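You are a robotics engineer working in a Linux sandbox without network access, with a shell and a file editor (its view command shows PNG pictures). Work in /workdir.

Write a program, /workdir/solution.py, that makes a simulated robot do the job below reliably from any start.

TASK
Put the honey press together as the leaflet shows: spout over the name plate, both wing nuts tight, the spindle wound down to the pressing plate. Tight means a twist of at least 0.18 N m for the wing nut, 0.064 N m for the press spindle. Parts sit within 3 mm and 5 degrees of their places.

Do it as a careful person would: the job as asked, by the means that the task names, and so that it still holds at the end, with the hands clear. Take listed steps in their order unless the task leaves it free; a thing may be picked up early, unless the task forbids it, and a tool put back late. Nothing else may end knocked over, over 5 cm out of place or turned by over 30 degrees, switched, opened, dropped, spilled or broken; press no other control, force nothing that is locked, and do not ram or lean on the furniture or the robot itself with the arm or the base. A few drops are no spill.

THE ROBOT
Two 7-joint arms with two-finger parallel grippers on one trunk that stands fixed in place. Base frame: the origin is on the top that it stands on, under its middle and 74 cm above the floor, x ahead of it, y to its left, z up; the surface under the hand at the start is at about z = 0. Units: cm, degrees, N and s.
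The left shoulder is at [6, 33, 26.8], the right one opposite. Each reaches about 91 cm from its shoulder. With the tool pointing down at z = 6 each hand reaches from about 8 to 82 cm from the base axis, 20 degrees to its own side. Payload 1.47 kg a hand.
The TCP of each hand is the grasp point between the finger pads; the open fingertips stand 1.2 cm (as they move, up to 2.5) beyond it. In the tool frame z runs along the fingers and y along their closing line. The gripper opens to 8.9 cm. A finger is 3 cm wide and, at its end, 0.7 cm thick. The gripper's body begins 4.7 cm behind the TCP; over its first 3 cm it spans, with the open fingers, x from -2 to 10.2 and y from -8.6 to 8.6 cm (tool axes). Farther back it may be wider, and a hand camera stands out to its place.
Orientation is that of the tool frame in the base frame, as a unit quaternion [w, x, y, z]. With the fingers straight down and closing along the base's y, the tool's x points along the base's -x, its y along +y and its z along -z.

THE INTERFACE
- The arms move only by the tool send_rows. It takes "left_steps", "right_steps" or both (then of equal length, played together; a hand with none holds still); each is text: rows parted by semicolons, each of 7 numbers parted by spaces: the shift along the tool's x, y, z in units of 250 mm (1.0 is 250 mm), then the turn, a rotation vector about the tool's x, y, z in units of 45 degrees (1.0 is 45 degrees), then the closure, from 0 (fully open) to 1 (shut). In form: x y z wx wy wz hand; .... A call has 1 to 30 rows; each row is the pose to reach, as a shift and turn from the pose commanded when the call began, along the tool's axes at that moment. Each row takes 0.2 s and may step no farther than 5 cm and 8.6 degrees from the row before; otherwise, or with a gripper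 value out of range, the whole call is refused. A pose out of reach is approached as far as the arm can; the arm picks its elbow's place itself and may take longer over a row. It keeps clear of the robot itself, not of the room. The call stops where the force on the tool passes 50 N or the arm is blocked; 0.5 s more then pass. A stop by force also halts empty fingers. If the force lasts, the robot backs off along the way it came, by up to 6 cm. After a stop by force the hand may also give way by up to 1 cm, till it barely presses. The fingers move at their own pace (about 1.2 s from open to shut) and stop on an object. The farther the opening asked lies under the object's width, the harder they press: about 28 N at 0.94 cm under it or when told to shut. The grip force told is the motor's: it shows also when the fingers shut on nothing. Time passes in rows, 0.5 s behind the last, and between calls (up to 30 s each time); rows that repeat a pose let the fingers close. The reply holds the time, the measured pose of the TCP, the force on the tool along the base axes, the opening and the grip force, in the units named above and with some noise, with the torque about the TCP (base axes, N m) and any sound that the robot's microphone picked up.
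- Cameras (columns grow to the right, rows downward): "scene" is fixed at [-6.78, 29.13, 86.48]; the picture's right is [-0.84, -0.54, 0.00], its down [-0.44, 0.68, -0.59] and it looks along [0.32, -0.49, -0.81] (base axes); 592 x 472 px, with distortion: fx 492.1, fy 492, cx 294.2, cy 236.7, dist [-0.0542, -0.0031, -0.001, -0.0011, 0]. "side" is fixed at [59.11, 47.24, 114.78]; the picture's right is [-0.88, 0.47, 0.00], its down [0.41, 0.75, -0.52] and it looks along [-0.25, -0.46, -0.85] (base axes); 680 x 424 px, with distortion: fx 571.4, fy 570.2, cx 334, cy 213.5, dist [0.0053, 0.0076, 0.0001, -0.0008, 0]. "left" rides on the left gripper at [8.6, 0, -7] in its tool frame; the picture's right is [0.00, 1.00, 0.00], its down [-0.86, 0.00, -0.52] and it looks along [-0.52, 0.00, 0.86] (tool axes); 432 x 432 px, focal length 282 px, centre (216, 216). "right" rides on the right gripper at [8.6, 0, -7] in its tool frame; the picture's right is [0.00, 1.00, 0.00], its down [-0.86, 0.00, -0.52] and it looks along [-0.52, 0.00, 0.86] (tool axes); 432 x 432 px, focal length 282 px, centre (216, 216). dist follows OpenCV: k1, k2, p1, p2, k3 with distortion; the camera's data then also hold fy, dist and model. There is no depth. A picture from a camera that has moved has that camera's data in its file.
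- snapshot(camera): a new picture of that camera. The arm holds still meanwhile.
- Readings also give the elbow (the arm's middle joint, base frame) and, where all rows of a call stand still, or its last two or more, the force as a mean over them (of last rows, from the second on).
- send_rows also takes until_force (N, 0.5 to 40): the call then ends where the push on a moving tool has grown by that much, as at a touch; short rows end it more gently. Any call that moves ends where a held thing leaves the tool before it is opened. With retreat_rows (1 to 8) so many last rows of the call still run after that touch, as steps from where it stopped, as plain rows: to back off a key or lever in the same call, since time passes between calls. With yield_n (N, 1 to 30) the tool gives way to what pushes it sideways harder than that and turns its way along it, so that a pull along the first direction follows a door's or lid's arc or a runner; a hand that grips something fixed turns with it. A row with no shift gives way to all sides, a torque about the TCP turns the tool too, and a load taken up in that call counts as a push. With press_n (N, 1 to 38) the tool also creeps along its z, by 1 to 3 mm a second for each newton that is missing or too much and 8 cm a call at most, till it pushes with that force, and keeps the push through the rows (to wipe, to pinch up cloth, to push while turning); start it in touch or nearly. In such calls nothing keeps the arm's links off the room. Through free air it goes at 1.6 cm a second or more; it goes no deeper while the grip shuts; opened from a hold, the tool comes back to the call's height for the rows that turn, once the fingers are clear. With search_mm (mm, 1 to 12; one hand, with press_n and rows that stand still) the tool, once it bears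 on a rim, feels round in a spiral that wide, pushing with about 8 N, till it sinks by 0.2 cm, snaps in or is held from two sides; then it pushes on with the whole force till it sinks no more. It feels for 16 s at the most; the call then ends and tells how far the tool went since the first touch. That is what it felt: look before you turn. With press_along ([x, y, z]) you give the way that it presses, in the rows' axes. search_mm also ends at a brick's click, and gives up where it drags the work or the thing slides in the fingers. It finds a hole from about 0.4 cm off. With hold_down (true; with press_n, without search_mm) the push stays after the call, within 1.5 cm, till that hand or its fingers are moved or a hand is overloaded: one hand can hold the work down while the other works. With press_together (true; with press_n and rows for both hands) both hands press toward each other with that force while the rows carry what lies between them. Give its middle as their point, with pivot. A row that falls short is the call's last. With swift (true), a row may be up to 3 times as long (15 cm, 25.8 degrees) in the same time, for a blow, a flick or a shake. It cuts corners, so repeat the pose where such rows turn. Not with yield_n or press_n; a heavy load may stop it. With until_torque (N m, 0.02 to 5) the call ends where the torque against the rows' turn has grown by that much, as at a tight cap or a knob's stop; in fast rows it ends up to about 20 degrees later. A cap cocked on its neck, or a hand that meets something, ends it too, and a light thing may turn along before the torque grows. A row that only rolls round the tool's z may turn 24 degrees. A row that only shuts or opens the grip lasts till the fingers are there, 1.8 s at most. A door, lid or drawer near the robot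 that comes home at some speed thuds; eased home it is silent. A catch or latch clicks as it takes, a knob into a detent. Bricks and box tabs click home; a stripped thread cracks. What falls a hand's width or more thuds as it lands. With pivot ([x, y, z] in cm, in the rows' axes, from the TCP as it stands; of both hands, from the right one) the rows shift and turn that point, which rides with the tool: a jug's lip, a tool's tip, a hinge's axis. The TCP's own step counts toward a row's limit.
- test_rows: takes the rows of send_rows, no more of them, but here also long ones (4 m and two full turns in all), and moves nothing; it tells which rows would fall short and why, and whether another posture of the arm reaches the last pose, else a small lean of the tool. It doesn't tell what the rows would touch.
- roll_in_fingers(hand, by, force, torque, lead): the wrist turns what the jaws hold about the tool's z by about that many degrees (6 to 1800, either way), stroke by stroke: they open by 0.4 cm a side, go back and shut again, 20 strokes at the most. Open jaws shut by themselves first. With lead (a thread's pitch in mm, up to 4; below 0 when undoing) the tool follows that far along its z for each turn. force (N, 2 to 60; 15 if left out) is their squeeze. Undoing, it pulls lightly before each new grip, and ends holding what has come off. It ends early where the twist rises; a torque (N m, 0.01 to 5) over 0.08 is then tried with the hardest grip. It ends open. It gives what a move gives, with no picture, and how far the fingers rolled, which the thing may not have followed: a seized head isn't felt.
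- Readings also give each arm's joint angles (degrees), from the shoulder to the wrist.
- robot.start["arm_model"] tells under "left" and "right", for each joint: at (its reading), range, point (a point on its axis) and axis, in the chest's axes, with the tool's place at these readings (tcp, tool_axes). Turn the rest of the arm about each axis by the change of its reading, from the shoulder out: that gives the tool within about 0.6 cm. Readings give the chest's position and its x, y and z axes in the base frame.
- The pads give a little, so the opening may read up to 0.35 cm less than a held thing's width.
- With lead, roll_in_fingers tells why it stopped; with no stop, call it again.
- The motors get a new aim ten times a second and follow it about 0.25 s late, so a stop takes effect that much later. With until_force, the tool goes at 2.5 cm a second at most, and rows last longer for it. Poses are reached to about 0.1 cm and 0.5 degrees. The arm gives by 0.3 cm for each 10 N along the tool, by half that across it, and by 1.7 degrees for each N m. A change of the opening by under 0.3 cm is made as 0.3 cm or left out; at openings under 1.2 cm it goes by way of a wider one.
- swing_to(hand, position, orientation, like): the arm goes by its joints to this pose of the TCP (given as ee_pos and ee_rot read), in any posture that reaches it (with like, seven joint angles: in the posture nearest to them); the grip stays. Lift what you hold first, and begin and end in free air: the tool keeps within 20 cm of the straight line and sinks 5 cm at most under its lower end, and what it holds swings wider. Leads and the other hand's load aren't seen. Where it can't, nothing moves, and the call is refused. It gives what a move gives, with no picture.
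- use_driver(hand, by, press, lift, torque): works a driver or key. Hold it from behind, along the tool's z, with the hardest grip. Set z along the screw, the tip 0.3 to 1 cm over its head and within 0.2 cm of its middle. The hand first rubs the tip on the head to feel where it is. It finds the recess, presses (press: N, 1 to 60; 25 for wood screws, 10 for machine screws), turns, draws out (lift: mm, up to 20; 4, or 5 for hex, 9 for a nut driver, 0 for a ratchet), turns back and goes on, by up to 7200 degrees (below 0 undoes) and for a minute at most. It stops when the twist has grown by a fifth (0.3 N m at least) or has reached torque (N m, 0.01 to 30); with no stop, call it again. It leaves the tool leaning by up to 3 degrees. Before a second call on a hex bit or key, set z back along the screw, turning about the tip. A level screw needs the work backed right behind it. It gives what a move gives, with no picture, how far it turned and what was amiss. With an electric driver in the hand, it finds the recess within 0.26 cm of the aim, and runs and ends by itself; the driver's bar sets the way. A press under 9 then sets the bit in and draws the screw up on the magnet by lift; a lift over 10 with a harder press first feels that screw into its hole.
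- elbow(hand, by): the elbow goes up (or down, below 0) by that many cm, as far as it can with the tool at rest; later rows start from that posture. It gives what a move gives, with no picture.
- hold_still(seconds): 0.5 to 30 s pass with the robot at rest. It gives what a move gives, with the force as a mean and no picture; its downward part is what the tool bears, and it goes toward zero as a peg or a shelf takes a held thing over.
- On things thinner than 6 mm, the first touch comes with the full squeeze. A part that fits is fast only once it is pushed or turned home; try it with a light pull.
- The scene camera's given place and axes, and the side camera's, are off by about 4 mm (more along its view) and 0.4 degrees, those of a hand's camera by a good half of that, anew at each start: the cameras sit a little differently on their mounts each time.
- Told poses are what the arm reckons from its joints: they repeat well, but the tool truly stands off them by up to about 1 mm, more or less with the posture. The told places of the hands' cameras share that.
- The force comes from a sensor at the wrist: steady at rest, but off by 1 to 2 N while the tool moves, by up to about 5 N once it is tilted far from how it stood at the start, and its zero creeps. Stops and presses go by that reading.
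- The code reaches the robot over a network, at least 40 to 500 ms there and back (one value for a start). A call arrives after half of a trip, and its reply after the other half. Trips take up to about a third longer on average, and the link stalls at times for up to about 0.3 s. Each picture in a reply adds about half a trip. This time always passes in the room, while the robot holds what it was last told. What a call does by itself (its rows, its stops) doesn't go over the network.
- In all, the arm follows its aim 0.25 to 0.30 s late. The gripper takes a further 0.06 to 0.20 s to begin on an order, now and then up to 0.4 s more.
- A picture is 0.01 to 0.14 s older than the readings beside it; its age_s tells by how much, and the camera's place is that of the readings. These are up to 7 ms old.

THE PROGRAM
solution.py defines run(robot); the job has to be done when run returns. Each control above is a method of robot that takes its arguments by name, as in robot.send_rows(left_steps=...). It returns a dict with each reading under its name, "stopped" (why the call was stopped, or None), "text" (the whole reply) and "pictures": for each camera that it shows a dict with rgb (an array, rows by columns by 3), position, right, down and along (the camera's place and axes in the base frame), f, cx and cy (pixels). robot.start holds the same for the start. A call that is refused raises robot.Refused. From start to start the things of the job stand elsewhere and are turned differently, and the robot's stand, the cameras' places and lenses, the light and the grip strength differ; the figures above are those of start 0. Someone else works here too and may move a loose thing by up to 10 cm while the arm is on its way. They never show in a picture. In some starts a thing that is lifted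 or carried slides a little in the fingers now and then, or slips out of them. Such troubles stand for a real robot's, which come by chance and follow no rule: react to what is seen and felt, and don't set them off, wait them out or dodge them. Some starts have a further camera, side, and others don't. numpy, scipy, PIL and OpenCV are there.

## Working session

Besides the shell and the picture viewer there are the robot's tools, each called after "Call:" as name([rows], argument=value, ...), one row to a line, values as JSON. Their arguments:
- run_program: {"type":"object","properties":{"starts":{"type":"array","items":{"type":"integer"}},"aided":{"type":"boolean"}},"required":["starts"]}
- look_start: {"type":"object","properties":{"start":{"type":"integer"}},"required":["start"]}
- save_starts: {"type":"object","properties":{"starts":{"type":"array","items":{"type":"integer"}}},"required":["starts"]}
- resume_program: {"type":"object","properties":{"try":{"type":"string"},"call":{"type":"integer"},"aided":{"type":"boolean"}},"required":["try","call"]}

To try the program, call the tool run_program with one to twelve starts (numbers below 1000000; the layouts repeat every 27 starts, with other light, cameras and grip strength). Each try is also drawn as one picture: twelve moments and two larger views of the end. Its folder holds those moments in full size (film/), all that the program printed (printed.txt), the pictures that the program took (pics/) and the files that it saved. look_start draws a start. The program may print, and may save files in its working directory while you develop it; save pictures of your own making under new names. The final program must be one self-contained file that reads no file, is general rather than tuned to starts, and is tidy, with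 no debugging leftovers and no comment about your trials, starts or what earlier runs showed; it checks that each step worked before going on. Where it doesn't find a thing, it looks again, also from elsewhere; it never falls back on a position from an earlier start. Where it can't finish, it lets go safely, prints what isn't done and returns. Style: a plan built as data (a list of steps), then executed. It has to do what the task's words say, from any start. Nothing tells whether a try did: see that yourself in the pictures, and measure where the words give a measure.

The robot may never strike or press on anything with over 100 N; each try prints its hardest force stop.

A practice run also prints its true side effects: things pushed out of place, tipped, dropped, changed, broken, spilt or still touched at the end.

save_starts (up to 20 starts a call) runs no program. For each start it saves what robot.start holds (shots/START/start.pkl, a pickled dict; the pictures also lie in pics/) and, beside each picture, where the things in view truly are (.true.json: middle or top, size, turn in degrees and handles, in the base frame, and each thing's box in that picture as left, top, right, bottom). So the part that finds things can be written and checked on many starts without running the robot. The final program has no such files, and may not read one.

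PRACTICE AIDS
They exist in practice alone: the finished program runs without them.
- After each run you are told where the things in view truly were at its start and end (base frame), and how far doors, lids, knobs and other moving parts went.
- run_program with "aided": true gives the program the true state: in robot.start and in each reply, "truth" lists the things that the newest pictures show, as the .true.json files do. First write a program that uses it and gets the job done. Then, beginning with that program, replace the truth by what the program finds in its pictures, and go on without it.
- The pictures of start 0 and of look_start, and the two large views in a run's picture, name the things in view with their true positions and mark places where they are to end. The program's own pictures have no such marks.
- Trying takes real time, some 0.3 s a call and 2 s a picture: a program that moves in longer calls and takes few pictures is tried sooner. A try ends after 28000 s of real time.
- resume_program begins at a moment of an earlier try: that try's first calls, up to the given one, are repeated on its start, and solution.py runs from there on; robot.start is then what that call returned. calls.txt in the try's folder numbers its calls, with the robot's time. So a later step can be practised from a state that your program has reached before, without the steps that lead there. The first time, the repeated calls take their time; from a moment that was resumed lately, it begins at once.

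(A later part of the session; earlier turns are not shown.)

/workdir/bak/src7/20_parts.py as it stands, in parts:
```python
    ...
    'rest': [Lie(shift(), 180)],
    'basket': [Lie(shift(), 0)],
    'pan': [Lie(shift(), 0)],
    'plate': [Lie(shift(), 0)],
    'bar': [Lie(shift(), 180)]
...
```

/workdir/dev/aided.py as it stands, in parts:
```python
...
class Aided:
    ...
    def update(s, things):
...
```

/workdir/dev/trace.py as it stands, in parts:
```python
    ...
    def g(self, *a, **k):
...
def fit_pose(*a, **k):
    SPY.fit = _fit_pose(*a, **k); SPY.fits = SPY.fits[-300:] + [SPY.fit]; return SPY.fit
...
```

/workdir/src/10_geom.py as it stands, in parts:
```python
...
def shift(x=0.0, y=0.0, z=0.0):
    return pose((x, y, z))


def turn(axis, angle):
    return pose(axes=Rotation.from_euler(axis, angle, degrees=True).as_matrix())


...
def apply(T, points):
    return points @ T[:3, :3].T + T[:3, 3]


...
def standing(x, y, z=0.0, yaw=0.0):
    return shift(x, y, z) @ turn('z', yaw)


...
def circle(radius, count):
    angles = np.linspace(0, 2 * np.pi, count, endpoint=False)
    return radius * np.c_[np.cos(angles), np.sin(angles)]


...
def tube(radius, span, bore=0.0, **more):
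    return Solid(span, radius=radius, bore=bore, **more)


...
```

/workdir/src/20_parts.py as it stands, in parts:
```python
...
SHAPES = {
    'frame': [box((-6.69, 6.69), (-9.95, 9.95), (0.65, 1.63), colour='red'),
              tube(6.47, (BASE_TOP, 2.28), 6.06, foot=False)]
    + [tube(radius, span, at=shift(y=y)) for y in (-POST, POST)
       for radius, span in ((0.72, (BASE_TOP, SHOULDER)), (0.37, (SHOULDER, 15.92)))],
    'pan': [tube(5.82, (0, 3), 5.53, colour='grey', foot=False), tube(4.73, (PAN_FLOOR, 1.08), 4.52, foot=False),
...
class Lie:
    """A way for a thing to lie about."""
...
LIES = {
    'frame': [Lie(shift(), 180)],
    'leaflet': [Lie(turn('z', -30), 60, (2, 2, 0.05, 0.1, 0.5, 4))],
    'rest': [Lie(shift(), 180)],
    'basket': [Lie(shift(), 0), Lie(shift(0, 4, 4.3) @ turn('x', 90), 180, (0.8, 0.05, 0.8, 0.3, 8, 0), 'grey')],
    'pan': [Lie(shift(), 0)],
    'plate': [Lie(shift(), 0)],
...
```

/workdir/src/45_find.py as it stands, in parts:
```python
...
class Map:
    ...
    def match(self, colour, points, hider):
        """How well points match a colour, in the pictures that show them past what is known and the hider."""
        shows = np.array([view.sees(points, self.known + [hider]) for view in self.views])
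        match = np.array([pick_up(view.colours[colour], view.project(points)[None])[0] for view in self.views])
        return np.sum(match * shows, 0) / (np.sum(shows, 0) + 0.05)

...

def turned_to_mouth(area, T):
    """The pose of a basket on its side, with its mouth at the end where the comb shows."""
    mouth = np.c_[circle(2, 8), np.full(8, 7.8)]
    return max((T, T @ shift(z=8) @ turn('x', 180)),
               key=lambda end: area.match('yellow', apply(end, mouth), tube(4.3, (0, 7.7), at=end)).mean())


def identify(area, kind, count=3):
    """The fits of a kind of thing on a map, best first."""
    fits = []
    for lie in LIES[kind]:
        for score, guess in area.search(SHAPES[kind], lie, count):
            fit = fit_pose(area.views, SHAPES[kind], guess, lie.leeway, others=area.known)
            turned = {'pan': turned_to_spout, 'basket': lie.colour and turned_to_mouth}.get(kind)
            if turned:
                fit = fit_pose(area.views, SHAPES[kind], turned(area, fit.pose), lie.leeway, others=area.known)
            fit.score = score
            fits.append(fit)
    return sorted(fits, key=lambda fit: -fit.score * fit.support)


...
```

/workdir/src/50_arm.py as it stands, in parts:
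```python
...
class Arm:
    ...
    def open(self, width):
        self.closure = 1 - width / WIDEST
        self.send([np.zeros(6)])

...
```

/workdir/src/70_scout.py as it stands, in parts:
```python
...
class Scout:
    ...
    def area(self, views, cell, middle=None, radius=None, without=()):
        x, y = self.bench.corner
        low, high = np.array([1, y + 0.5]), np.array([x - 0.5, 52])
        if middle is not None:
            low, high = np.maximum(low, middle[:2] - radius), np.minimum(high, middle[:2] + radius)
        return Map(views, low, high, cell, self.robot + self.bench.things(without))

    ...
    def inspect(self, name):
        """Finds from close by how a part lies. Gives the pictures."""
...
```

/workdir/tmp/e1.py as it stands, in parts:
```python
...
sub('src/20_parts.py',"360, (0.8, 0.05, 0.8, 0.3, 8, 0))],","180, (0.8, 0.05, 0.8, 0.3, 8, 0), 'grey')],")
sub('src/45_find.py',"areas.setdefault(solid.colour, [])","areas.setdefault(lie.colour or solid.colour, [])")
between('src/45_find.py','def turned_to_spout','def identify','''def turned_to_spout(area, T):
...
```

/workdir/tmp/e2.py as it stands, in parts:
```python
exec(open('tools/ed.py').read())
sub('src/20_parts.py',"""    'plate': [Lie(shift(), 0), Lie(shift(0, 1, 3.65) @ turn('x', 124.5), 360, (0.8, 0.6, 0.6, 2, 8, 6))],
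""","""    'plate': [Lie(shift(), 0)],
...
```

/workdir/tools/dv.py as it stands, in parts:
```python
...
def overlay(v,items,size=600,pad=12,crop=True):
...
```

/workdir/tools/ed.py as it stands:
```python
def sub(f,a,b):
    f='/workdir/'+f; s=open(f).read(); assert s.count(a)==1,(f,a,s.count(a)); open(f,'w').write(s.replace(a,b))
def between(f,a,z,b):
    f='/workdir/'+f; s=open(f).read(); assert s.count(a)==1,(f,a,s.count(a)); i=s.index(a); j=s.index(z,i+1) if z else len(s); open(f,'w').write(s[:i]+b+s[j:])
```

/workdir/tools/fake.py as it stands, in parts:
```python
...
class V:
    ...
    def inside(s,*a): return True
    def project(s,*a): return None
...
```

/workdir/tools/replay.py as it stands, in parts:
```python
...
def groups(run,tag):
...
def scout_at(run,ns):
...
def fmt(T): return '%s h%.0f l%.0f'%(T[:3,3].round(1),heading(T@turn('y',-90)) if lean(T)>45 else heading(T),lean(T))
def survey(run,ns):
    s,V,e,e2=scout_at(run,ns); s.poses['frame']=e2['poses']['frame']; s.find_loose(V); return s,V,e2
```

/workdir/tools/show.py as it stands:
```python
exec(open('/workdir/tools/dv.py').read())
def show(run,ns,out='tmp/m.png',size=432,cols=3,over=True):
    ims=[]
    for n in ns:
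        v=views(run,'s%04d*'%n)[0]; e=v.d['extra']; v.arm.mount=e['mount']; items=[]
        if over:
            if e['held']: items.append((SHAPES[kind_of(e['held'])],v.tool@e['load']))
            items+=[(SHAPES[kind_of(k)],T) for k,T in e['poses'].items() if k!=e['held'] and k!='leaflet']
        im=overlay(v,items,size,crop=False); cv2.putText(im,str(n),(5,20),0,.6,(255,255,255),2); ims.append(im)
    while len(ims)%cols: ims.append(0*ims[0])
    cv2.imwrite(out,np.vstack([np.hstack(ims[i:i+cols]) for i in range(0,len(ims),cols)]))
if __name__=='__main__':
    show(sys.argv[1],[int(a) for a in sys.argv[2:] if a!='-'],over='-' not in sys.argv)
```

```bash
cd /workdir && cat tools/slips.py; python3 tools/slips.py 033 | tail -50; grep -n "inspect\b\|^>>>* inspect" runs/033_start25/log.txt | head -5; ls runs/033_start25 | grep inspect | head -40 | tr '\n' ' '; ls runs/033_start7 | grep inspect | head -10 | tr '\n' ' '
```

```text
# carries per run: (duration, how it ended) from the call log
import re,glob,sys
for f in sorted(sum((glob.glob(f'/workdir/runs/{p}*/log.txt') for p in sys.argv[1:]),[])):
    out=[];t0=None;name='?';prev=None
    for l in open(f):
        m=re.search(r"> (take|wind) \['(.*?)'",l)
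        if m: name=m[2][:3] if m[1]=='take' else None
        m=re.match(r'  #(\d+) t(\d+) (\w+) (\w) .*?p\[(.*?)\].* w([\d.]+) g(\d+)',l)
        if not m or not name: continue
        n,t,z,w,g=int(m[1]),int(m[2]),float(m[5].split(',')[2]),float(m[6]),int(m[7])
        if t0 is None:
            if g>15 and w>.1 and 'left the tool' not in l and not prev: t0=t;z0=z;side=m[4];k=0
            prev=g>5
        elif m[4]==side:
            k+=1
            if 'left the tool' in l or (w<.05 and g>5): out.append(f'[{name} SLIP t{t-t0} c{k} dz{z-z0:.0f} #{n}]'); t0=None; prev=True
            elif g<5: out.append(f'{name}{t-t0}'); t0=None; prev=False
    print(f.split('/')[-2],' '.join(out))
033_start10 [spi SLIP t2 c2 dz6 #214] spi14 [bar SLIP t2 c2 dz3 #438] [bar SLIP t2 c2 dz2 #503] pan28 bas26 pla25 bar21 nut10 [nut SLIP t8 c4 dz20 #899] nut10 nut9 [nut SLIP t3 c2 dz15 #1030] nut25 nut11 nut9 nut11 nut12 nut11 nut11 nut12 nut10 nut12 nut11 nut7 nut29 nut12 nut11 nut25 nut7 nut10 nut11 nut12 nut9 nut10 nut11 nut10 nut11 nut10 nut8 nut10 nut27 spi31 spi11 spi7 spi8 spi7 spi8 spi8 spi7 spi8 spi7 spi15
033_start13 spi15 spi10 bar11 nut20 pan26 bas27 pla25 bar9 bar25 nut10 nut27 nut8 nut7 nut12 nut9 nut8 nut11 nut9 nut11 nut11 nut8 nut8 nut8 nut29 nut11 nut25 nut8 nut9 nut10 nut10 nut11 nut9 nut11 nut9 nut11 nut11 nut10 nut8 nut21 spi11 spi28 spi11 spi8 spi8 spi7 spi7 spi10 spi9 spi8 spi8 spi16
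033_start19 spi14 spi12 bar12 nut14 pan30 bas30 pla30 bar11 bar32 nut29 nut11 nut9 nut13 nut11 nut9 nut13 nut11 nut12 nut11 nut12 nut13 nut11 nut30 nut31 nut10 nut11 nut9 nut12 nut9 nut10 nut10 nut9 nut13 nut11 nut10 nut9 nut31 spi13 spi32 spi15 spi11 spi9 spi8 spi9 spi8 spi9 spi9 spi9 spi19
033_start2 bas7 spi3 spi7 bar10 nut11 pan34 bas26 [pla SLIP t6 c4 dz21 #536] pla25 bar22 [nut SLIP t3 c2 dz6 #711] nut25 nut10 nut11 nut11 nut10 nut9 nut11 nut10 nut11 nut11 nut11 nut11 nut8 nut22 [nut SLIP t3 c1 dz6 #999] [nut SLIP t4 c3 dz3 #1069] nut8 [nut SLIP t4 c3 dz2 #1229] nut10 nut10 nut27 nut12 nut8 nut11 nut11 nut8 nut10 nut11 nut10 nut10 nut11 nut10 nut22 spi12 spi29 spi10 spi8 spi7 spi9 spi8 spi8 spi7 spi7 spi8 spi19
033_start216 bas10 spi11 [bar SLIP t5 c3 dz1 #271] bar10 [pan SLIP t4 c2 dz20 #466] pan30 bas26 [pla SLIP t2 c2 dz11 #646] pla25 bar11 bar25 nut10 nut25 nut8 nut12 nut11 nut12 nut11 nut11 nut11 nut8 nut11 nut13 nut11 nut8 nut24 nut12 [nut SLIP t5 c2 dz21 #1117] nut26 nut12 nut11 nut11 nut11 nut12 nut11 nut10 nut10 nut8 nut8 nut11 nut12 nut18 spi11 spi14 spi27 spi11 spi7 spi9 spi8 spi8 spi7 spi8 spi7 spi8 spi20
033_start22 bas8 spi14 spi14 bar11 nut13 pan29 bas29 pla27 bar26 nut11 nut28 nut9 nut10 nut12 nut13 nut27 nut10 nut11 nut10 nut8 nut9 nut11 nut11 nut28 nut10 nut30 nut9 nut11 nut10 nut12 nut9 nut12 nut10 nut29 nut11 nut12 nut11 nut11 nut28 spi12 spi10 spi30 spi12 spi10 spi9 spi10 spi8 spi8 spi8 spi10 spi8 spi23
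033_start228 spi12 bar13 nut13 [nut SLIP t3 c2 dz4 #368] pan31 bas35 pla37 bar13 bar29 [nut SLIP t4 c3 dz3 #721] nut31 nut10 nut13 nut12 nut10 nut12 nut11 nut12 nut12 nut12 nut13 nut9 nut12 nut32
033_start237 bas8 spi13 spi14 [bar SLIP t3 c3 dz2 #336] bar14 nut10 pan29 bas27 pla26 [bar SLIP t4 c2 dz3 #727] bar9 bar25 nut10 [nut SLIP t3 c2 dz10 #926] nut10 nut26 nut11 nut12 nut11 nut11 nut11 nut12 nut12 nut10 nut10 nut8 nut11 nut29 nut10 [nut SLIP t2 c2 dz7 #1260] nut27 nut11 nut11 nut11 nut12 nut10 nut11 nut11 nut8 nut9 nut11 nut12 nut24 spi12 spi40 spi10 spi8 spi8 spi7 spi8 spi7 spi7 spi8 spi7 spi21
033_start25 bas8 bar9 nut9 pan31
033_start7 bas11 bar11 pan31
67:>>> inspect ['basket']
151:>>> inspect ['basket']
163:>>> inspect ['spindle']
175:>>> inspect ['spindle']
249:>>> inspect ['spindle']
s0067_inspect.pkl s0076_inspect.pkl s0139_inspect.pkl s0146_inspect.pkl s0152_inspect.pkl s0158_inspect.pkl s0164_inspect.pkl s0170_inspect.pkl s0224_inspect.pkl s0230_inspect.pkl s0236_inspect.pkl s0242_inspect.pkl s0328_inspect.pkl s0335_inspect.pkl s0341_inspect.pkl s0347_inspect.pkl s0406_inspect.pkl s0412_inspect.pkl s0418_inspect.pkl s0424_inspect.pkl s0452_inspect.pkl s0458_inspect.pkl s0464_inspect.pkl s0470_inspect.pkl s0476_inspect.pkl s0483_inspect.pkl s0489_inspect.pkl s0496_inspect.pkl s0541_inspect.pkl s0547_inspect.pkl s0553_inspect.pkl s0560_inspect.pkl s0601_inspect.pkl s0608_inspect.pkl s0648_inspect.pkl s0654_inspect.pkl s0693_inspect.pkl s0701_inspect.pkl s0747_inspect.pkl s0754_inspect.pkl s0067_inspect.pkl s0074_inspect.pkl s0124_inspect.pkl s0131_inspect.pkl s0191_inspect.pkl s0198_inspect.pkl s0240_inspect.pkl s0246_inspect.pkl s0252_inspect.pkl s0258_inspect.pkl 
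```

```bash
cd /workdir && cat > tmp/t5.py <<'E'
exec(open('/workdir/tools/replay.py').read())
ims=[]
for run,ns in (('033_start25',(139,146)),('033_start25',(601,608)),('033_start7',(191,198)),('033_start25',(648,654))):
    s,V,e,e2=scout_at(run,ns); t={t['name']:t for v in V for t in v.d['reply']['truth']}['comb basket']; print(t, fmt(e['poses']['basket']))
    T=standing(*t['centre'],t['yaw']+90)@turn('x',90)@shift(z=-4)
    f=fit_pose(V,SHAPES['basket'],T,(.25,.25,.2,1.5,1.5,6),(4,2)); print(f.support,f.count,f.values)
    for v in V: ims.append(overlay(v,[(SHAPES['basket'],f.pose)],430,30))
cv2.imwrite('tmp/m.png',np.vstack([np.hstack(ims[i:i+4]) for i in range(0,len(ims),4)]))
E
python3 tmp/t5.py
```

```text
{'name': 'comb basket', 'centre': [13.3, -51.0, 4.3], 'size': [8.6, 8.6, 8.0], 'yaw': -90.0, 'tilt': 90, 'foot_top_z': [-1.5, 10.0]} [ 14.  -55.9   4.3] h89 l90
0.23000797281165672 420 [ 0.15  0.4   0.16 -2.26  0.43 -0.1 ]
{'name': 'comb basket', 'centre': [13.3, -51.0, 4.3], 'size': [8.6, 8.6, 8.0], 'yaw': -90.0, 'tilt': 90, 'foot_top_z': [-1.5, 10.0]} [ 30.  -27.4   4.3] h-48 l90
0.24151713950035492 11 [-0.1  -0.02 -0.08  0.11 -0.13 -0.01]
{'name': 'comb basket', 'centre': [23.1, 13.8, 4.3], 'size': [8.6, 8.6, 8.0], 'yaw': -180.0, 'tilt': 90, 'foot_top_z': [-1.5, 10.1]} [18.8 13.1  4.3] h6 l90
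0.18505224865127506 423 [-0.01  0.37 -0.12  0.07  0.17 -0.02]
{'name': 'comb basket', 'centre': [13.3, -51.0, 4.3], 'size': [8.6, 8.6, 8.0], 'yaw': -90.0, 'tilt': 90, 'foot_top_z': [-1.5, 10.0]} [ 69.7 -64.4   4.3] h78 l90
0.0 0 [0. 0. 0. 0. 0. 0.]
```

View /workdir/tmp/m.png

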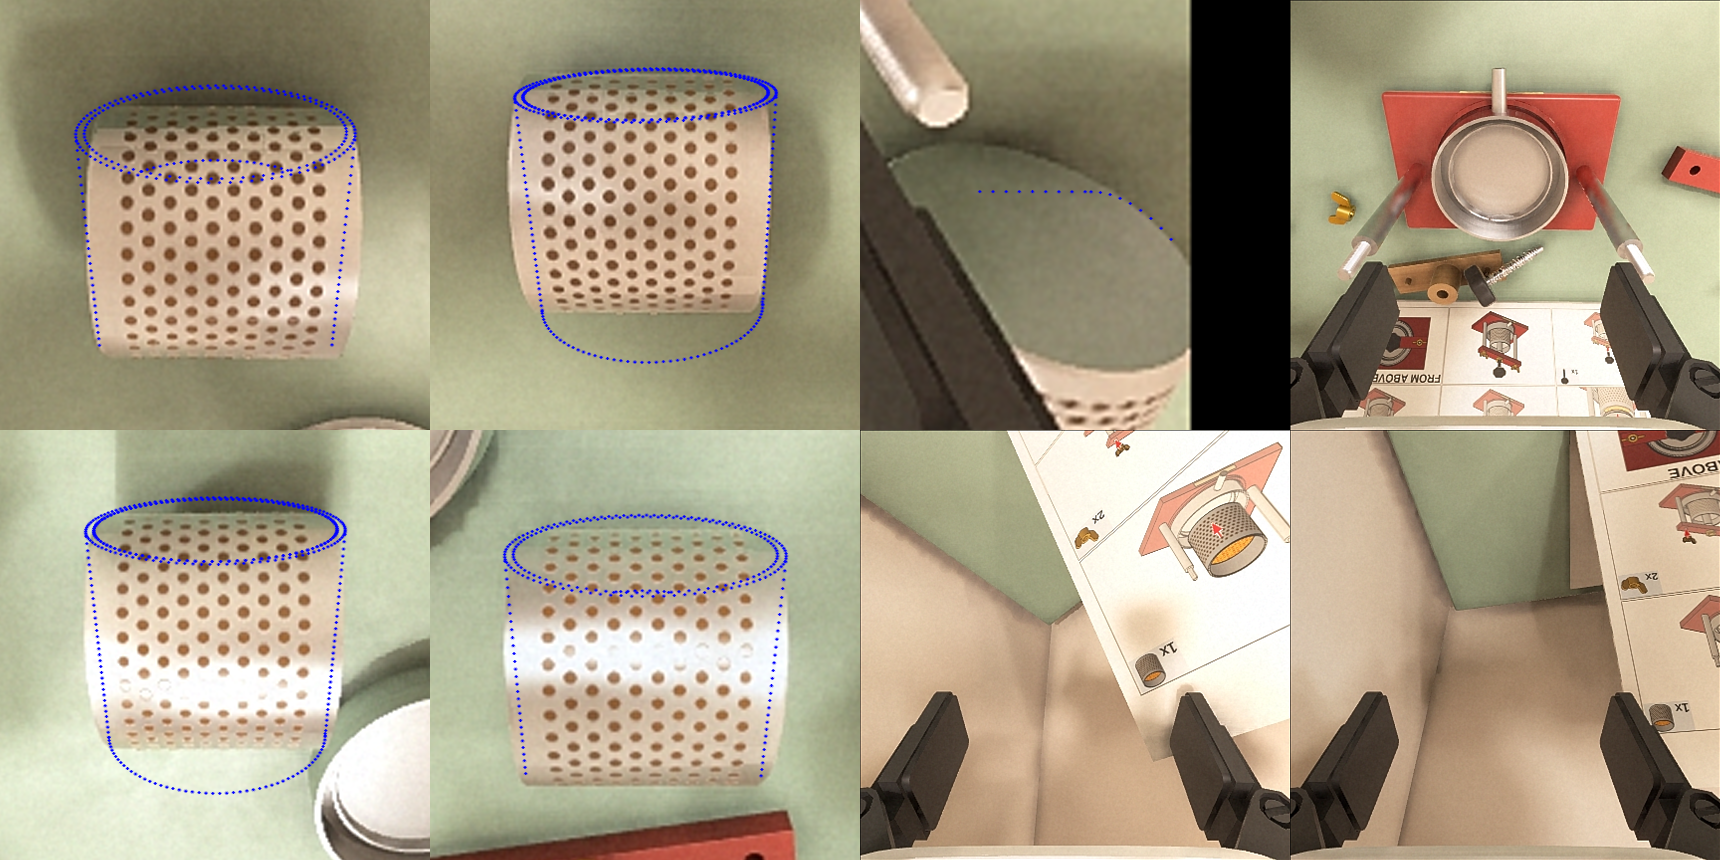

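```bash
cd /workdir && python3 - <<'E'
exec(open('tools/ed.py').read())
sub('src/20_parts.py',"""    'basket': [Lie(shift(), 0), Lie(shift(0, 4, 4.3) @ turn('x', 90), 180, (0.8, 0.05, 0.8, 0.3, 8, 0), 'grey')],
""","""    'basket': [Lie(shift(), 0)]
    + [Lie(turn('z', a) @ shift(0, 4, 4.3) @ turn('x', 90), 90, (0.8, 0.05, 0.8, 0.3, 8, 0), 'grey') for a in (0, 90)],
""")
E
cat > tmp/t6.py <<'E'
exec(open('/workdir/tools/replay.py').read())
for run in sys.argv[1:]:
    for ns in groups(run,'survey')[1:7]:
        s,V,e2=survey(run,ns)
        t={t['name']:t for v in V for t in v.d['reply'].get('truth',[])}.get('comb basket')
        if not t or t['tilt']<45: continue
        T=s.poses.get('basket'); print(run,ns[0],T is not None and (fmt(T),apply(T,np.array([0,0,4])).round(1)),'TRUE',t['centre'],t['yaw']+90)
        nxt=[g for g in groups(run,'inspect') if g[0]>ns[-1]][:1]
        if nxt and T is not None:
            s2,V2,e,_=scout_at(run,nxt[0]); s2.poses.update(s.poses); s2.bench.clutter=s.bench.clutter
            if not all(v.inside(v.project(np.array(t['centre'],float)),100) for v in V2): continue
            s2.close_views=lambda name,d: (np.array(t['centre'],float),V2)
            try: s2.inspect('basket'); T=s2.poses['basket']; f=fit_pose(V2,SHAPES['basket'],T,(.01,)*6,(2,)); print('     close',fmt(T),apply(T,np.array([0,0,4])).round(2),'sup %.2f n%d'%(f.support,f.count))
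            except Setback as x: print('     close',x)
E
python3 tmp/t6.py 032_start7 032_start10 033_start7 033_start25
```

```text
032_start7 103 ('[ 20.8 -17.9   4.3] h92 l90', array([ 20.7, -13.9,   4.3])) TRUE [20.7, -13.9, 4.3] 1.0
032_start7 138 ('[ 20.6 -17.6   4.3] h90 l90', array([ 20.6, -13.6,   4.3])) TRUE [20.7, -13.9, 4.3] 1.0
032_start7 194 ('[ 20.8 -17.8   4.3] h91 l90', array([ 20.7, -13.8,   4.3])) TRUE [20.7, -13.9, 4.3] 1.0
032_start7 261 ('[ 20.7 -17.9   4.3] h91 l90', array([ 20.7, -13.9,   4.3])) TRUE [20.7, -13.9, 4.3] 1.0
     close [ 20.3 -18.2   3. ] h90 l93 [ 20.3  -14.26   2.72] sup 0.29 n230
032_start7 333 ('[20.6 -9.6  4.3] h-90 l90', array([ 20.6, -13.6,   4.3])) TRUE [20.7, -13.9, 4.3] 1.0
032_start7 471 ('[ 20.7 -17.8   4.3] h91 l90', array([ 20.6, -13.8,   4.4])) TRUE [20.7, -13.9, 4.3] 1.0
032_start10 100 ('[ 24.2 -44.    4.3] h-90 l90', array([ 24.2, -48. ,   4.4])) TRUE [24.7, -47.6, 4.3] 1.0
032_start10 135 ('[ 24.5 -52.7   4.3] h92 l90', array([ 24.3, -48.7,   4.3])) TRUE [24.7, -47.6, 4.3] 1.0
032_start10 187 ('[ 24.1 -44.    4.4] h-90 l90', array([ 24.1, -48. ,   4.4])) TRUE [24.7, -47.6, 4.3] 1.0
032_start10 252 ('[ 24.  -52.    4.3] h90 l90', array([ 24. , -48. ,   4.3])) TRUE [24.7, -47.6, 4.3] 1.0
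     close [ 31.3 -47.6   4.3] h-179 l90 [ 27.29 -47.63   4.27] sup 0.38 n248
032_start10 298 ('[ 24.3 -44.1   4.3] h-90 l90', array([ 24.4, -48.1,   4.3])) TRUE [24.7, -47.6, 4.3] 1.0
032_start10 417 ('[ 20.7 -47.8   4.3] h1 l90', array([ 24.7, -47.7,   4.3])) TRUE [24.7, -47.6, 4.3] 1.0
033_start7 161 ('[18.8 13.1  4.3] h6 l90', array([22.8, 13.5,  4.3])) TRUE [23.1, 13.8, 4.3] -90.0
     close the basket is no longer where it was
033_start7 208 ('[18.7 14.2  4.3] h0 l90', array([22.7, 14.2,  4.3])) TRUE [23.1, 13.8, 4.3] -90.0
033_start7 267 ('[18.3 13.2  4.3] h-0 l90', array([22.3, 13.2,  4.3])) TRUE [23.1, 13.8, 4.3] -90.0
033_start7 348 ('[18.8 13.1  4.3] h5 l90', array([22.8, 13.5,  4.3])) TRUE [23.1, 13.8, 4.3] -90.0
033_start7 510 ('[18.9 14.2  4.3] h-0 l90', array([22.9, 14.2,  4.3])) TRUE [23.1, 13.8, 4.3] -90.0
033_start25 108 ('[ 14.  -55.9   4.3] h89 l90', array([ 14.1, -51.9,   4.3])) TRUE [13.3, -51.0, 4.3] 0.0
     close [ 13.8 -55.    2.4] h89 l74 [ 13.87 -51.17   3.44] sup 0.35 n395
033_start25 194 ('[ 13.9 -55.3   4.3] h86 l90', array([ 14.2, -51.4,   4.3])) TRUE [13.3, -51.0, 4.3] 0.0
033_start25 265 ('[ 13.7 -55.9   4.3] h88 l90', array([ 13.9, -51.9,   4.3])) TRUE [13.3, -51.0, 4.3] 0.0
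033_start25 298 ('[ 13.8 -55.7   4.3] h87 l90', array([ 14. , -51.7,   4.3])) TRUE [13.3, -51.0, 4.3] 0.0
033_start25 376 ('[ 14.  -55.4   4.3] h88 l90', array([ 14.1, -51.4,   4.3])) TRUE [13.3, -51.0, 4.3] 0.0
033_start25 570 ('[ 13.7 -56.    4.3] h87 l90', array([ 13.8, -52. ,   4.3])) TRUE [13.3, -51.0, 4.3] 0.0
```

```bash
cd /workdir && python3 - <<'E'
exec(open('tools/ed.py').read())
sub('src/20_parts.py',"""    'basket': [Lie(shift(), 0)]
    + [Lie(turn('z', a) @ shift(0, 4, 4.3) @ turn('x', 90), 90, (0.8, 0.05, 0.8, 0.3, 8, 0), 'grey') for a in (0, 90)],
""","""    'basket': [Lie(shift(), 0), Lie(shift(0, 4, 4.3) @ turn('x', 90), 0, (0.8, 0.05, 0.8, 0.3, 12, 0), 'grey')],
""")
between('src/45_find.py','def turned_to_mouth','def identify','''def turned_to_mouth(area, T):
    """The pose of a basket on its side, turned to where its edges fit and its comb shows."""
    def merit(fit):
        mouth = apply(fit.pose, np.c_[circle(2, 8), np.full(8, 7.8)])
        return fit.support + 0.2 * area.match('yellow', mouth, tube(4.3, (0, 7.7), at=fit.pose)).mean()

    guesses = [T @ shift(z=4) @ turn('y', angle) @ shift(z=-4) for angle in range(0, 360, 30)]
    return max((fit_pose(area.views, SHAPES['basket'], guess, LIES['basket'][1].leeway, others=area.known) for guess in guesses),
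               key=merit).pose


''')
E
time python3 tmp/t6.py 032_start7 032_start10 033_start7 033_start25
```

```text
032_start7 103 ('[ 16.7 -13.8   4.3] h0 l91', array([ 20.7, -13.8,   4.2])) TRUE [20.7, -13.9, 4.3] 1.0
032_start7 138 ('[ 16.7 -13.8   4.3] h0 l90', array([ 20.7, -13.8,   4.3])) TRUE [20.7, -13.9, 4.3] 1.0
032_start7 194 ('[ 16.7 -13.9   4.3] h1 l90', array([ 20.7, -13.8,   4.3])) TRUE [20.7, -13.9, 4.3] 1.0
032_start7 261 ('[ 16.7 -13.9   4.3] h1 l90', array([ 20.7, -13.8,   4.3])) TRUE [20.7, -13.9, 4.3] 1.0
     close [ 16.6 -13.9   4.4] h0 l91 [ 20.63 -13.85   4.35] sup 0.57 n247
032_start7 333 ('[ 16.7 -13.8   4.3] h1 l90', array([ 20.7, -13.8,   4.3])) TRUE [20.7, -13.9, 4.3] 1.0
032_start7 471 ('[ 16.7 -13.8   4.3] h0 l90', array([ 20.7, -13.8,   4.3])) TRUE [20.7, -13.9, 4.3] 1.0
032_start10 100 ('[ 20.7 -47.7   4.3] h1 l90', array([ 24.7, -47.6,   4.3])) TRUE [24.7, -47.6, 4.3] 1.0
032_start10 135 ('[ 20.7 -47.7   4.3] h1 l90', array([ 24.7, -47.7,   4.3])) TRUE [24.7, -47.6, 4.3] 1.0
032_start10 187 ('[ 20.7 -47.7   4.3] h1 l90', array([ 24.7, -47.7,   4.3])) TRUE [24.7, -47.6, 4.3] 1.0
032_start10 252 ('[ 20.7 -47.8   4.3] h1 l90', array([ 24.6, -47.7,   4.3])) TRUE [24.7, -47.6, 4.3] 1.0
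     close [ 20.7 -47.7   4.3] h1 l90 [ 24.7  -47.67   4.29] sup 0.52 n382
032_start10 298 ('[ 20.7 -47.7   4.3] h0 l90', array([ 24.7, -47.7,   4.3])) TRUE [24.7, -47.6, 4.3] 1.0
032_start10 417 ('[ 20.7 -47.8   4.3] h1 l90', array([ 24.7, -47.7,   4.3])) TRUE [24.7, -47.6, 4.3] 1.0
033_start7 161 ('[23.2 17.9  4.4] h-90 l90', array([23.2, 13.9,  4.4])) TRUE [23.1, 13.8, 4.3] -90.0
     close [23.1 17.8  4.4] h-90 l90 [23.14 13.84  4.36] sup 0.58 n133
033_start7 208 ('[23.1 17.9  4.3] h-90 l90', array([23.1, 13.9,  4.3])) TRUE [23.1, 13.8, 4.3] -90.0
033_start7 267 ('[23.1 17.9  4.3] h-90 l90', array([23.2, 13.9,  4.3])) TRUE [23.1, 13.8, 4.3] -90.0
033_start7 348 ('[23.2 17.8  4.3] h-90 l90', array([23.2, 13.8,  4.3])) TRUE [23.1, 13.8, 4.3] -90.0
033_start7 510 ('[23.1 17.9  4.3] h-90 l90', array([23.2, 13.9,  4.3])) TRUE [23.1, 13.8, 4.3] -90.0
033_start25 108 ('[ 17.3 -51.    4.2] h180 l90', array([ 13.3, -51. ,   4.2])) TRUE [13.3, -51.0, 4.3] 0.0
     close [ 17.3 -51.1   4.3] h180 l90 [ 13.31 -51.1    4.29] sup 0.60 n133
033_start25 194 ('[  7.  -51.    4.3] h-0 l90', array([ 11. , -51. ,   4.3])) TRUE [13.3, -51.0, 4.3] 0.0
033_start25 265 ('[ 17.3 -51.    4.3] h180 l90', array([ 13.3, -51. ,   4.3])) TRUE [13.3, -51.0, 4.3] 0.0
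033_start25 298 ('[ 17.3 -51.    4.3] h180 l90', array([ 13.3, -51. ,   4.2])) TRUE [13.3, -51.0, 4.3] 0.0
033_start25 376 ('[ 17.4 -51.    4.3] h180 l90', array([ 13.4, -51. ,   4.3])) TRUE [13.3, -51.0, 4.3] 0.0
033_start25 570 ('[ 17.3 -51.    4.3] h180 l90', array([ 13.3, -51. ,   4.3])) TRUE [13.3, -51.0, 4.3] 0.0
real	2m53.897s
user	2m54.013s
sys	0m1.578s
```

```bash
cd /workdir && cat src/30_kin.py | sed -n 1,200p; grep -n "#36[0-9] \|#35[5-9] " runs/033_start228/log.txt | cut -c1-200; ls runs/033_start228 | grep "s03[3-9]\|s04[01]" | tr '\n' ' '
```

```text
# ---------------------------------------------------------------------------- model of the arms

LINKS = np.array([[0, 0, 0], [0, 0, 0], [0, 0, 29.3], [5.25, 0, 0], [-7.75, 0, 34.25], [0, 0, 0],
                  [-7.6, 0, 9.7], [0, 0, 14.98]])
CAMERA = shift(8.585, 0, -7.008) @ turn('y', -31.13) @ turn('z', 90)
WIDEST = 8.88
# link, one end, other end, radius: of the right arm; the left one is its mirror image
CAPSULES = [(0, (0, -1.5, 0), (0, 5, 0), 5.3),
            (1, (0, 8, 0), (0, 8, 12), 4.8), (1, (0, 5, 12.5), (0, 0, 12.5), 5.0), (1, (0, 0, 16), (0, 0, 19), 4.7),
            (2, (0, 0, -7), (4, 0, -2), 4.7), (2, (5.25, 1, 0), (5.25, -5, 0), 4.9),
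            (3, (0, -7.5, 0), (-7.75, -7.5, 9), 4.3), (3, (-7.75, -4, 9.5), (-7.75, 0, 9.5), 4.6),
            (3, (-7.75, 0, 13), (-7.75, 0, 18), 4.3),
            (4, (0, -1, -14), (0, -6, -7), 3.7), (4, (0, -6.3, -3.5), (0, -6.3, 0), 3.7),
            (5, (0, -3, 0), (0, 1.5, 0), 4.2), (5, (-4, 0, 0), (-7.6, 0, -1), 4.2), (5, (-7.6, 0, 2), (-7.6, 0, 9), 4.1)]
MAST = [((0, 0, 0), (0, 0, 5), 5.0), ((7, 0, 8), (-11, 0, 10), 3.5), ((0.5, 0, 10), (-16.5, 0, 70), 2.4),
        ((-15, 0, 76), (-11, 0, 83), 7.0)]
# margins to the room: of the links, the hand's body, the fingers and the travelling hand; to the robot itself
LINK_MARGIN, HAND_MARGIN, FINGER_MARGIN, TRAVEL_MARGIN, SELF_MARGIN = 1.8, 0.7, 0.08, 2.2, 1.0


def beads(a, b, radius, gap=3.5):
    """Spheres (x, y, z, radius) that fill a capsule."""
    count = 1 + math.ceil(math.dist(a, b) / gap)
    return np.c_[np.linspace(a, b, count), np.full(count, radius)]


def fingertip(opening):
    """How far the fingertips stand beyond the TCP."""
    return math.sqrt(5.5 ** 2 - (opening / 2 - 0.89) ** 2) - 3.0


def finger_spheres(opening):
    y, z = opening / 2, fingertip(opening)
    side = [(x, y + 0.35, z - back, 0.35) for x in np.linspace(-1.2, 1.2, 5) for back in (0.35, 0.95)]
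    side += [(x, y + 0.6, z - back, 0.6) for x in (-0.95, 0, 0.95) for back in (1.5, 2.5, 3.5)]
    return np.array([(x, s * y, z, r) for x, y, z, r in side for s in (-1, 1)])


def hand_spheres(opening):
    y, z = opening / 2, fingertip(opening)
    a = math.radians(40.2) - math.asin((y - 0.89) / 5.5)
    knuckle = (3.5 + 4.4 * math.cos(a) - 2.4 * math.sin(a), -9.1 + 4.4 * math.sin(a) + 2.4 * math.cos(a))
    side = [(0, y + 1.3, z - 5, 1.4), (0, (y + 1.3 + knuckle[0]) / 2, (z - 5 + knuckle[1]) / 2, 1.4),
            (0, *knuckle, 1.3), (0, 1.2, -6.7, 2.1), (0, 3.6, -6.7, 2.1), (1.3, 4.7, -5.5, 0.8),
            (-1.3, 4.7, -5.5, 0.8), (0, 2.7, -9.5, 2.9), (0, 1.2, -12.5, 3.9), (0, 4.8, -16.5, 1.3)]
    middle = [(8.7, 0, -8.3, 2.8), (5.3, 0, -11, 1.4), (-4, 0, -10, 2.6), (-4, 0, -13, 2.6), (0, 0, -9, 3.0)]
    return np.array([(x, s * y, z, r) for x, y, z, r in side for s in (-1, 1)] + middle)


def hand_solids(opening):
    """What of the hand gets in the way of its camera."""
    y, z = opening / 2, fingertip(opening)
    return [box((-1.6, 1.6), sorted((s * (y - 0.08), s * (y + thick))), span) for s in (-1, 1)
            for thick, span in ((0.85, (z - 1, z + 0.1)), (1.35, (z - 4.3, z - 0.7)), (4.5, (-8, z - 4)))]


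def carried(frames, spheres):
    """The spheres' middles for each of many poses."""
    return (frames[:, :3, :3] @ spheres[:, :3].T + frames[:, :3, 3:]).transpose(0, 2, 1)


def room_gap(middles, radii, solids):
    """For each set of spheres, its least distance from the solids that are near."""
    gap = np.full(len(middles), np.inf)
    low, high = np.array([solid.bounds for solid in solids]).transpose(1, 0, 2)[..., None]
    near = np.maximum(middles.min(1).T - high, low - middles.max(1).T).max(1) < radii.max() + 3
    for solid, sets in zip(solids, near):
        if sets.any():
            gap[sets] = np.minimum(gap[sets], (solid.distance(middles[sets]) - radii).min(1))
    return gap


def sphere_gap(middles, radii, others, other_radii):
    """For each set of spheres, its least distance from the other spheres that are near."""
    others = np.broadcast_to(others, (len(middles), *others.shape[-2:]))
    outside = np.maximum(middles.min(1, keepdims=True) - others, others - middles.max(1, keepdims=True)).clip(0)
    sets, near = np.nonzero(np.linalg.norm(outside, axis=2) < other_radii + radii.max() + 3)
    between = middles[sets] - others[sets, near, None]
    gap = np.full(len(middles), np.inf)
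    np.minimum.at(gap, sets, (np.sqrt(np.einsum('ijk,ijk->ij', between, between)) - radii).min(1) - other_radii[near])
    return gap


class Room:
    """What an arm must keep clear of: solids, the table first, and spheres of the robot's other parts.

    A hand that travels has a load, which may be empty, and keeps a wider margin.
    """

    def __init__(self, solids, robot, openings, margin, load=None):
        self.solids, self.robot, self.margin, self.travel = solids, robot, margin, load is not None
        self.body = np.concatenate([hand_spheres(w) for w in openings] + [load] * self.travel)
        self.fingers = np.concatenate([finger_spheres(w) for w in openings])
        self.hand = np.r_[self.body, self.fingers[::3]]

    def hand_gap(self, tools):
        """Clearance of the hand and its load at many tool poses."""
        spheres = self.hand if self.travel else self.body
        middles = carried(tools, spheres)
        gaps = [room_gap(middles, spheres[:, 3] + self.margin, self.solids),
                sphere_gap(middles, spheres[:, 3] + SELF_MARGIN, self.robot[:, :3], self.robot[:, 3])]
        if not self.travel:
            middles, radii = carried(tools, self.fingers), self.fingers[:, 3] + FINGER_MARGIN
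            table = room_gap(middles, radii - 0.25, self.solids[:1])    # the fingertips may touch it
            gaps += [4 * room_gap(middles, radii, self.solids[1:]), np.where(table < 0, table, np.inf)]
        return np.min(gaps, 0)

    def route_gap(self, corners, step):
        """The hand's least clearance along each of many routes, given by their corner poses."""
        return self.hand_gap(sampled(corners, step).reshape(-1, 4, 4)).reshape(len(corners), -1).min(1)


class Chain:
    """Kinematics and shape of one arm. Its methods take many postures at once."""

    def __init__(self, model, chest):
        self.shoulder = np.array(model['point'][0]) + chest
        mirror = math.copysign(1, model['axis'][0][2])
        self.signs = np.array([mirror, 1, mirror, 1, mirror, 1, mirror])
        self.limits = np.array(model['range'], float).T
        self.spheres = [np.concatenate([beads(a, b, r) for k, a, b, r in CAPSULES if k == link]) * [1, mirror, 1, 1]
                        for link in range(6)]
        x, y, z = self.shoulder
        self.column = np.r_[beads((x, y, 2), (x, y, z - 5), 4.8), [(x, y, -1, 6.6)]]
        self.starts = self.random_postures(200)

    def random_postures(self, count):
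        return np.random.default_rng(1).uniform([-110, -70, -90, 50, -150, 10, -170],
                                                [130, 50, 90, 150, 150, 130, 170], (count, 7))

    def frames(self, q):
        """The frames of the seven links and of the tool."""
        angles = np.radians(np.atleast_2d(q) * self.signs)
        T = np.tile(pose(self.shoulder), (len(angles), 1, 1))
        frames = np.empty((len(angles), 8, 4, 4))
        for k, (c, s) in enumerate(zip(np.cos(angles).T[:, :, None], np.sin(angles).T[:, :, None])):
            T[:, :3, 3] += T[:, :3, :3] @ LINKS[k]
            i, j = (2, 0) if k % 2 else (0, 1)
            T[:, :3, i], T[:, :3, j] = c * T[:, :3, i] + s * T[:, :3, j], c * T[:, :3, j] - s * T[:, :3, i]
            frames[:, k] = T
        frames[:, 7] = T @ (pose(LINKS[7]) @ turn('z', 180))
        return frames

    def jacobian(self, frames):
        """The transposed Jacobians, with 20 cm counted as one radian."""
        axes = np.stack([frames[:, j, :3, 2 - j % 2] for j in range(7)], 1) * self.signs[:, None]
        return np.concatenate([np.cross(axes, frames[:, 7:, :3, 3] - frames[:, :7, :3, 3]) / 20, axes], 2)

    def steadiness(self, q):
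        """Below 0 for postures so near to a singular one that the elbow's way cannot be foreseen."""
        J = self.jacobian(self.frames(q))
        return 12 * (np.sqrt(np.abs(np.linalg.eigvalsh(J.transpose(0, 2, 1) @ J)[:, 0])) - 0.2)

    def track(self, q, goals, rounds, damping=1e-4):
        """Goes to the goals with the least joint motion, as the robot does. Gives the miss too."""
        for k in range(rounds + 1):
            frames = self.frames(q)
            tool = frames[:, 7]
            spin = Rotation.from_matrix(goals[:, :3, :3] @ tool[:, :3, :3].transpose(0, 2, 1)).as_rotvec()
            error = np.c_[(goals[:, :3, 3] - tool[:, :3, 3]) / 20, spin]
            if k == rounds:
                return q, 20 * np.linalg.norm(error, axis=1)
            J = self.jacobian(frames)
            step = (J @ np.linalg.solve(J.transpose(0, 2, 1) @ J + damping * np.eye(6), error[..., None]))[..., 0]
            q = q + np.degrees(step / np.maximum(1, np.abs(step).max(1, keepdims=True) / 0.6))

    def body(self, q, opening):
        """All spheres of the arm in one posture."""
        frames = self.frames(q)[0]
        groups = list(zip(frames, self.spheres)) + [(frames[7], hand_spheres(opening)),
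                                                    (frames[7], finger_spheres(opening)[::5])]
        return np.concatenate([np.c_[apply(T, s[:, :3]), s[:, 3]] for T, s in groups])

    def clearance(self, q, room):
        """By how much each posture keeps its margins; below 0 it does not."""
        frames = self.frames(q)
        links = [(carried(frames[:, k], s), s[:, 3]) for k, s in enumerate(self.spheres)]
        links.append((carried(frames[:, 7], room.hand), room.hand[:, 3]))

        def group(*which):
            return np.concatenate([links[k][0] for k in which], 1), np.concatenate([links[k][1] for k in which])

        arm, radii = group(1, 2, 3, 4, 5)
        gaps = [room.hand_gap(frames[:, 7]), room_gap(arm, radii + LINK_MARGIN, room.solids),
                sphere_gap(arm, radii + SELF_MARGIN, room.robot[:, :3], room.robot[:, 3]),
                sphere_gap(*group(3, 4, 5, 6), self.column[:, :3], self.column[:, 3] + SELF_MARGIN),
                sphere_gap(*group(4, 5, 6), *group(0, 1)) - SELF_MARGIN,
                sphere_gap(*group(6), *group(2, 3)) - SELF_MARGIN,
                np.minimum(q - self.limits[0] - 8, self.limits[1] - 8 - q).min(1) / 8,
                (q[:, 3] - 35) / 8]
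        return np.min(gaps, 0)

    def follow(self, q, tools, room):
        """Runs each posture along its row of tool poses; gives the last posture and least clearance."""
        q, gap = q.copy(), np.full(len(q), np.inf)
        for k in range(tools.shape[1]):
            alive = np.flatnonzero(gap > -1)
            if not len(alive):
                break
428:  #355 t709 send_rows r  p[19.52, -22.01, 23.29] F[-0.5, 0.1, -0.2] T[-0.03, -0.07, 0.0] w4.56 g0    
429:  #356 t711 swing_to r  p[11.97, -22.39, 23.5] F[-0.6, 0.3, -0.3] T[-0.07, -0.07, 0.05] w4.56 g0 dq 0.4   q[24.0, -54.3, 31.3, 151.6, 10.3, 105.5, -30.2]
430:  #357 t712 send_rows r  p[12.09, -22.45, 23.38] F[-0.6, 0.2, -0.3] T[-0.06, -0.06, 0.04] w4.56 g0    
431:  #358 t713 hold_still r {'seconds': 0.5} p[12.09, -22.44, 23.39] F[-0.6, 0.2, -0.4] T[-0.06, -0.06, 0.05] w4.56 g0    
432:  #360 t722 send_rows r {'until_force': 6} p[11.93, -22.42, 5.59] F[-0.6, 0.3, -0.3] T[-0.07, -0.06, 0.05] w4.56 g0    
433:  #361 t723 hold_still r {'seconds': 0.5} p[11.94, -22.4, 5.6] F[-0.5, 0.1, -0.2] T[-0.03, -0.06, 0.04] w4.56 g0    
435:  #363 t725 send_rows r {'until_force': 6} p[11.93, -22.4, 5.59] F[-0.6, 0.1, -0.3] T[-0.04, -0.07, 0.04] w4.56 g0    
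436:  #364 t726 send_rows r  p[11.93, -22.39, 5.59] F[-0.6, 0.1, -0.2] T[-0.03, -0.07, 0.04] w4.56 g0    
437:  #365 t728 send_rows r {'until_force': 6} p[11.91, -22.41, 3.07] F[-0.6, 0.0, -0.2] T[-0.03, -0.06, 0.05] w4.56 g0    
438:  #366 t730 send_rows r  p[11.93, -22.34, 3.08] F[-0.5, 0.4, 0.6] T[-0.02, -0.05, 0.03] w3.36 g28    
439:  #367 t732 hold_still r {'seconds': 0.5} p[11.94, -22.33, 3.1] F[-0.4, 0.5, 0.7] T[-0.01, -0.06, 0.04] w3.36 g28    
440:  #368 t733 send_rows r  p[11.98, -22.38, 6.67] F[-0.5, 0.3, -0.6] T[-0.07, -0.04, 0.04] w0.00 g18  STOP stopped in row 2 (right hand): the held thing left the tool; the commanded   q[27.3, -33.0,
444:  #369 t735 hold_still r {'seconds': 1.5} p[11.99, -22.37, 6.66] F[-0.5, 0.0, -0.4] T[-0.04, -0.05, 0.04] w0.00 g18    
s0333_inspect.pkl s0340_inspect.pkl s0347_inspect.pkl s0353_inspect.pkl s0359_take.pkl s0362_take.pkl s0379_survey.pkl s0385_survey.pkl s0390_survey.pkl s0395_survey.pkl s0401_survey.pkl s0406_survey.pkl s0411_inspect.pkl s0417_inspect.pkl 
```

```bash
cd /workdir && sed -n 200,318p src/30_kin.py; python3 tools/show.py 033_start228 347 353 359 362 411 417 -
```

```text
                break
            q[alive], miss = self.track(q[alive], tools[alive, k], 2)
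            gap[alive] = np.min([gap[alive], np.where(miss < 0.1, self.steadiness(q[alive]), -9),
                                 self.clearance(q[alive], room)], 0)
        return q, gap

    def way(self, start, goal, room, tilt=180):
        """Postures between which the joints may move in straight lines from start to goal."""
        ends = np.array([start, goal])
        end_gaps = np.minimum(self.clearance(ends, room), 1.0) - 0.15
        pointing = self.frames(ends)[:, 7, :3, 2]
        upright = np.cos(min(np.pi, np.arccos(np.clip(-pointing[:, 2].max(), -1, 1)) + np.radians(tilt)))

        def free(q):
            away = np.abs(q[:, None] - ends).max(2)
            need = np.minimum(end_gaps + np.maximum(away - 6, 0) / 15, 1.0).min(1)
            return (self.clearance(q, room) >= need) & (-self.frames(q)[:, 7, 2, 2] >= upright)

        def line(a, b):
            return np.linspace(a, b, 2 + int(np.max(np.abs(b - a) * [2, 2, 2, 2, 1, 1, 0.6]) / 5))

        if free(line(start, goal)).all():
            return [goal]
        rng = np.random.default_rng(2)
        for spread, unfold in ((1.0, 0), (2.0, 0), (1.0, 60), (2.0, 60)):
            nodes = start + (goal - start) * rng.uniform(-0.2, 1.2, (500, 1)).clip(0, 1) \
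                + rng.normal(0, spread, (500, 7)) * rng.uniform(4, 20, (500, 1))
            nodes[:, 3] -= rng.uniform(0, unfold, 500)
            nodes = np.r_[ends, nodes[free(nodes) & (self.steadiness(nodes) > 0)][:160]]
            lengths = np.linalg.norm((nodes[:, None] - nodes) * [1, 1, 1, 1, 0.7, 0.7, 0.4], axis=2) + 15
            checked = set()
            for _ in range(500):
                cost, before = dijkstra(lengths, indices=0, return_predecessors=True)
                if not np.isfinite(cost[1]):
                    break
                path = [1]
                while path[0]:
                    path.insert(0, before[path[0]])
                for a, b in zip(path, path[1:]):
                    if (a, b) not in checked and not free(line(nodes[a], nodes[b])).all():
                        lengths[a, b] = lengths[b, a] = 0
                        break
                    checked.add((a, b))
                else:
                    return list(nodes[path[1:]])
        return None


def sampled(corners, step=2.5, angle=12):
    """Tool poses along many routes, each given by its corner poses."""
    corners = np.array(corners)
    tools = [corners[:, 0]]
    for A, B in zip(corners.transpose(1, 0, 2, 3), corners.transpose(1, 0, 2, 3)[1:]):
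        move = B[:, :3, 3] - A[:, :3, 3]
        spin = Rotation.from_matrix(A[:, :3, :3].transpose(0, 2, 1) @ B[:, :3, :3]).as_rotvec(degrees=True)
        count = max(1, math.ceil(max(np.linalg.norm(move, axis=1).max() / step,
                                     np.linalg.norm(spin, axis=1).max() / angle)))
        for t in np.arange(1, count + 1) / count:
            T = A.copy()
            T[:, :3, 3] += t * move
            T[:, :3, :3] = A[:, :3, :3] @ Rotation.from_rotvec(t * spin, degrees=True).as_matrix()
            tools.append(T)
    return np.stack(tools, 1)


def crowding(gap):
    """The cost of little clearance."""
    return 3 * np.exp(-np.clip(gap, 0, 3))


@dataclass
class Route:
    """Tool poses to pass in straight lines, what they stand for, and the posture found for the first."""
    corners: list
    cost: float = 0.0
    choice: object = None
    posture: np.ndarray = None
    straight: bool = False


def solve(chain, now, routes, room, travel, effort, batch=20):
    """The routes that the arm can run, best first. The room 'travel' holds for the way there, and
    effort is the number of postures that are tried for each batch of routes."""
    tools = sampled([route.corners for route in routes])
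    gap = room.hand_gap(tools.reshape(-1, 4, 4)).reshape(len(routes), -1).min(1)
    gap = np.minimum(gap, travel.hand_gap(tools[:, 0]))
    here, room_now = chain.frames(now)[0, 7], chain.clearance(now[None], travel)[0]
    own = np.array([route.cost for route in routes])
    least = own + crowding(gap)
    turning = np.array([apart(here, T)[1] for T in tools[:, 0]])
    order = [k for k in np.argsort(least + turning / 300, kind='stable') if gap[k] >= 0]

    def rate(q, which, straight):
        _, gaps = chain.follow(q, tools[which], room)
        costs = own[which] + crowding(gaps) + 0.5 * (not straight) + np.abs(q - now) @ [1, 1, 1, 1, 1, 1, 0.3] / 250 \
            + np.maximum(np.abs(q) - [130, 55, 130, 155, 130, 130, 135], 0).sum(1) / 30 + 2.5 * (q[:, 5] < 0)
        return [Route(routes[k].corners, cost, routes[k].choice, posture, straight)
                for k, cost, posture, left in zip(which, costs, q, gaps) if left >= 0]

    def settled(k, slack):
        return found and min(route.cost for route in found) < least[k] + slack

    found = []
    for first in range(0, len(order), batch):
        chosen = np.array(order[first:first + batch])
        if settled(chosen[0], 3):
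            break
        q, gaps = chain.follow(np.tile(now, (len(chosen), 1)), sampled([[here, T] for T in tools[chosen, 0]])[:, 1:], travel)
        good = (gaps >= min(0.3, room_now - 0.1)) & (turning[chosen] < 150)
        found += rate(q[good], chosen[good], True)
        if settled(chosen[0], 1.3):
            break
        seeds = np.r_[[now], chain.starts[:effort // len(chosen)]]
        which = np.repeat(chosen, len(seeds))
        q, _ = chain.track(np.tile(seeds, (len(chosen), 1)), tools[which, 0], 14, 1e-2)
        q, miss = chain.track(wrap(q), tools[which, 0], 2)
        good = (miss < 0.05) & np.all((q > chain.limits[0]) & (q < chain.limits[1]), 1)
        found += rate(q[good], which[good], False)
    return sorted(found, key=lambda route: route.cost)
```

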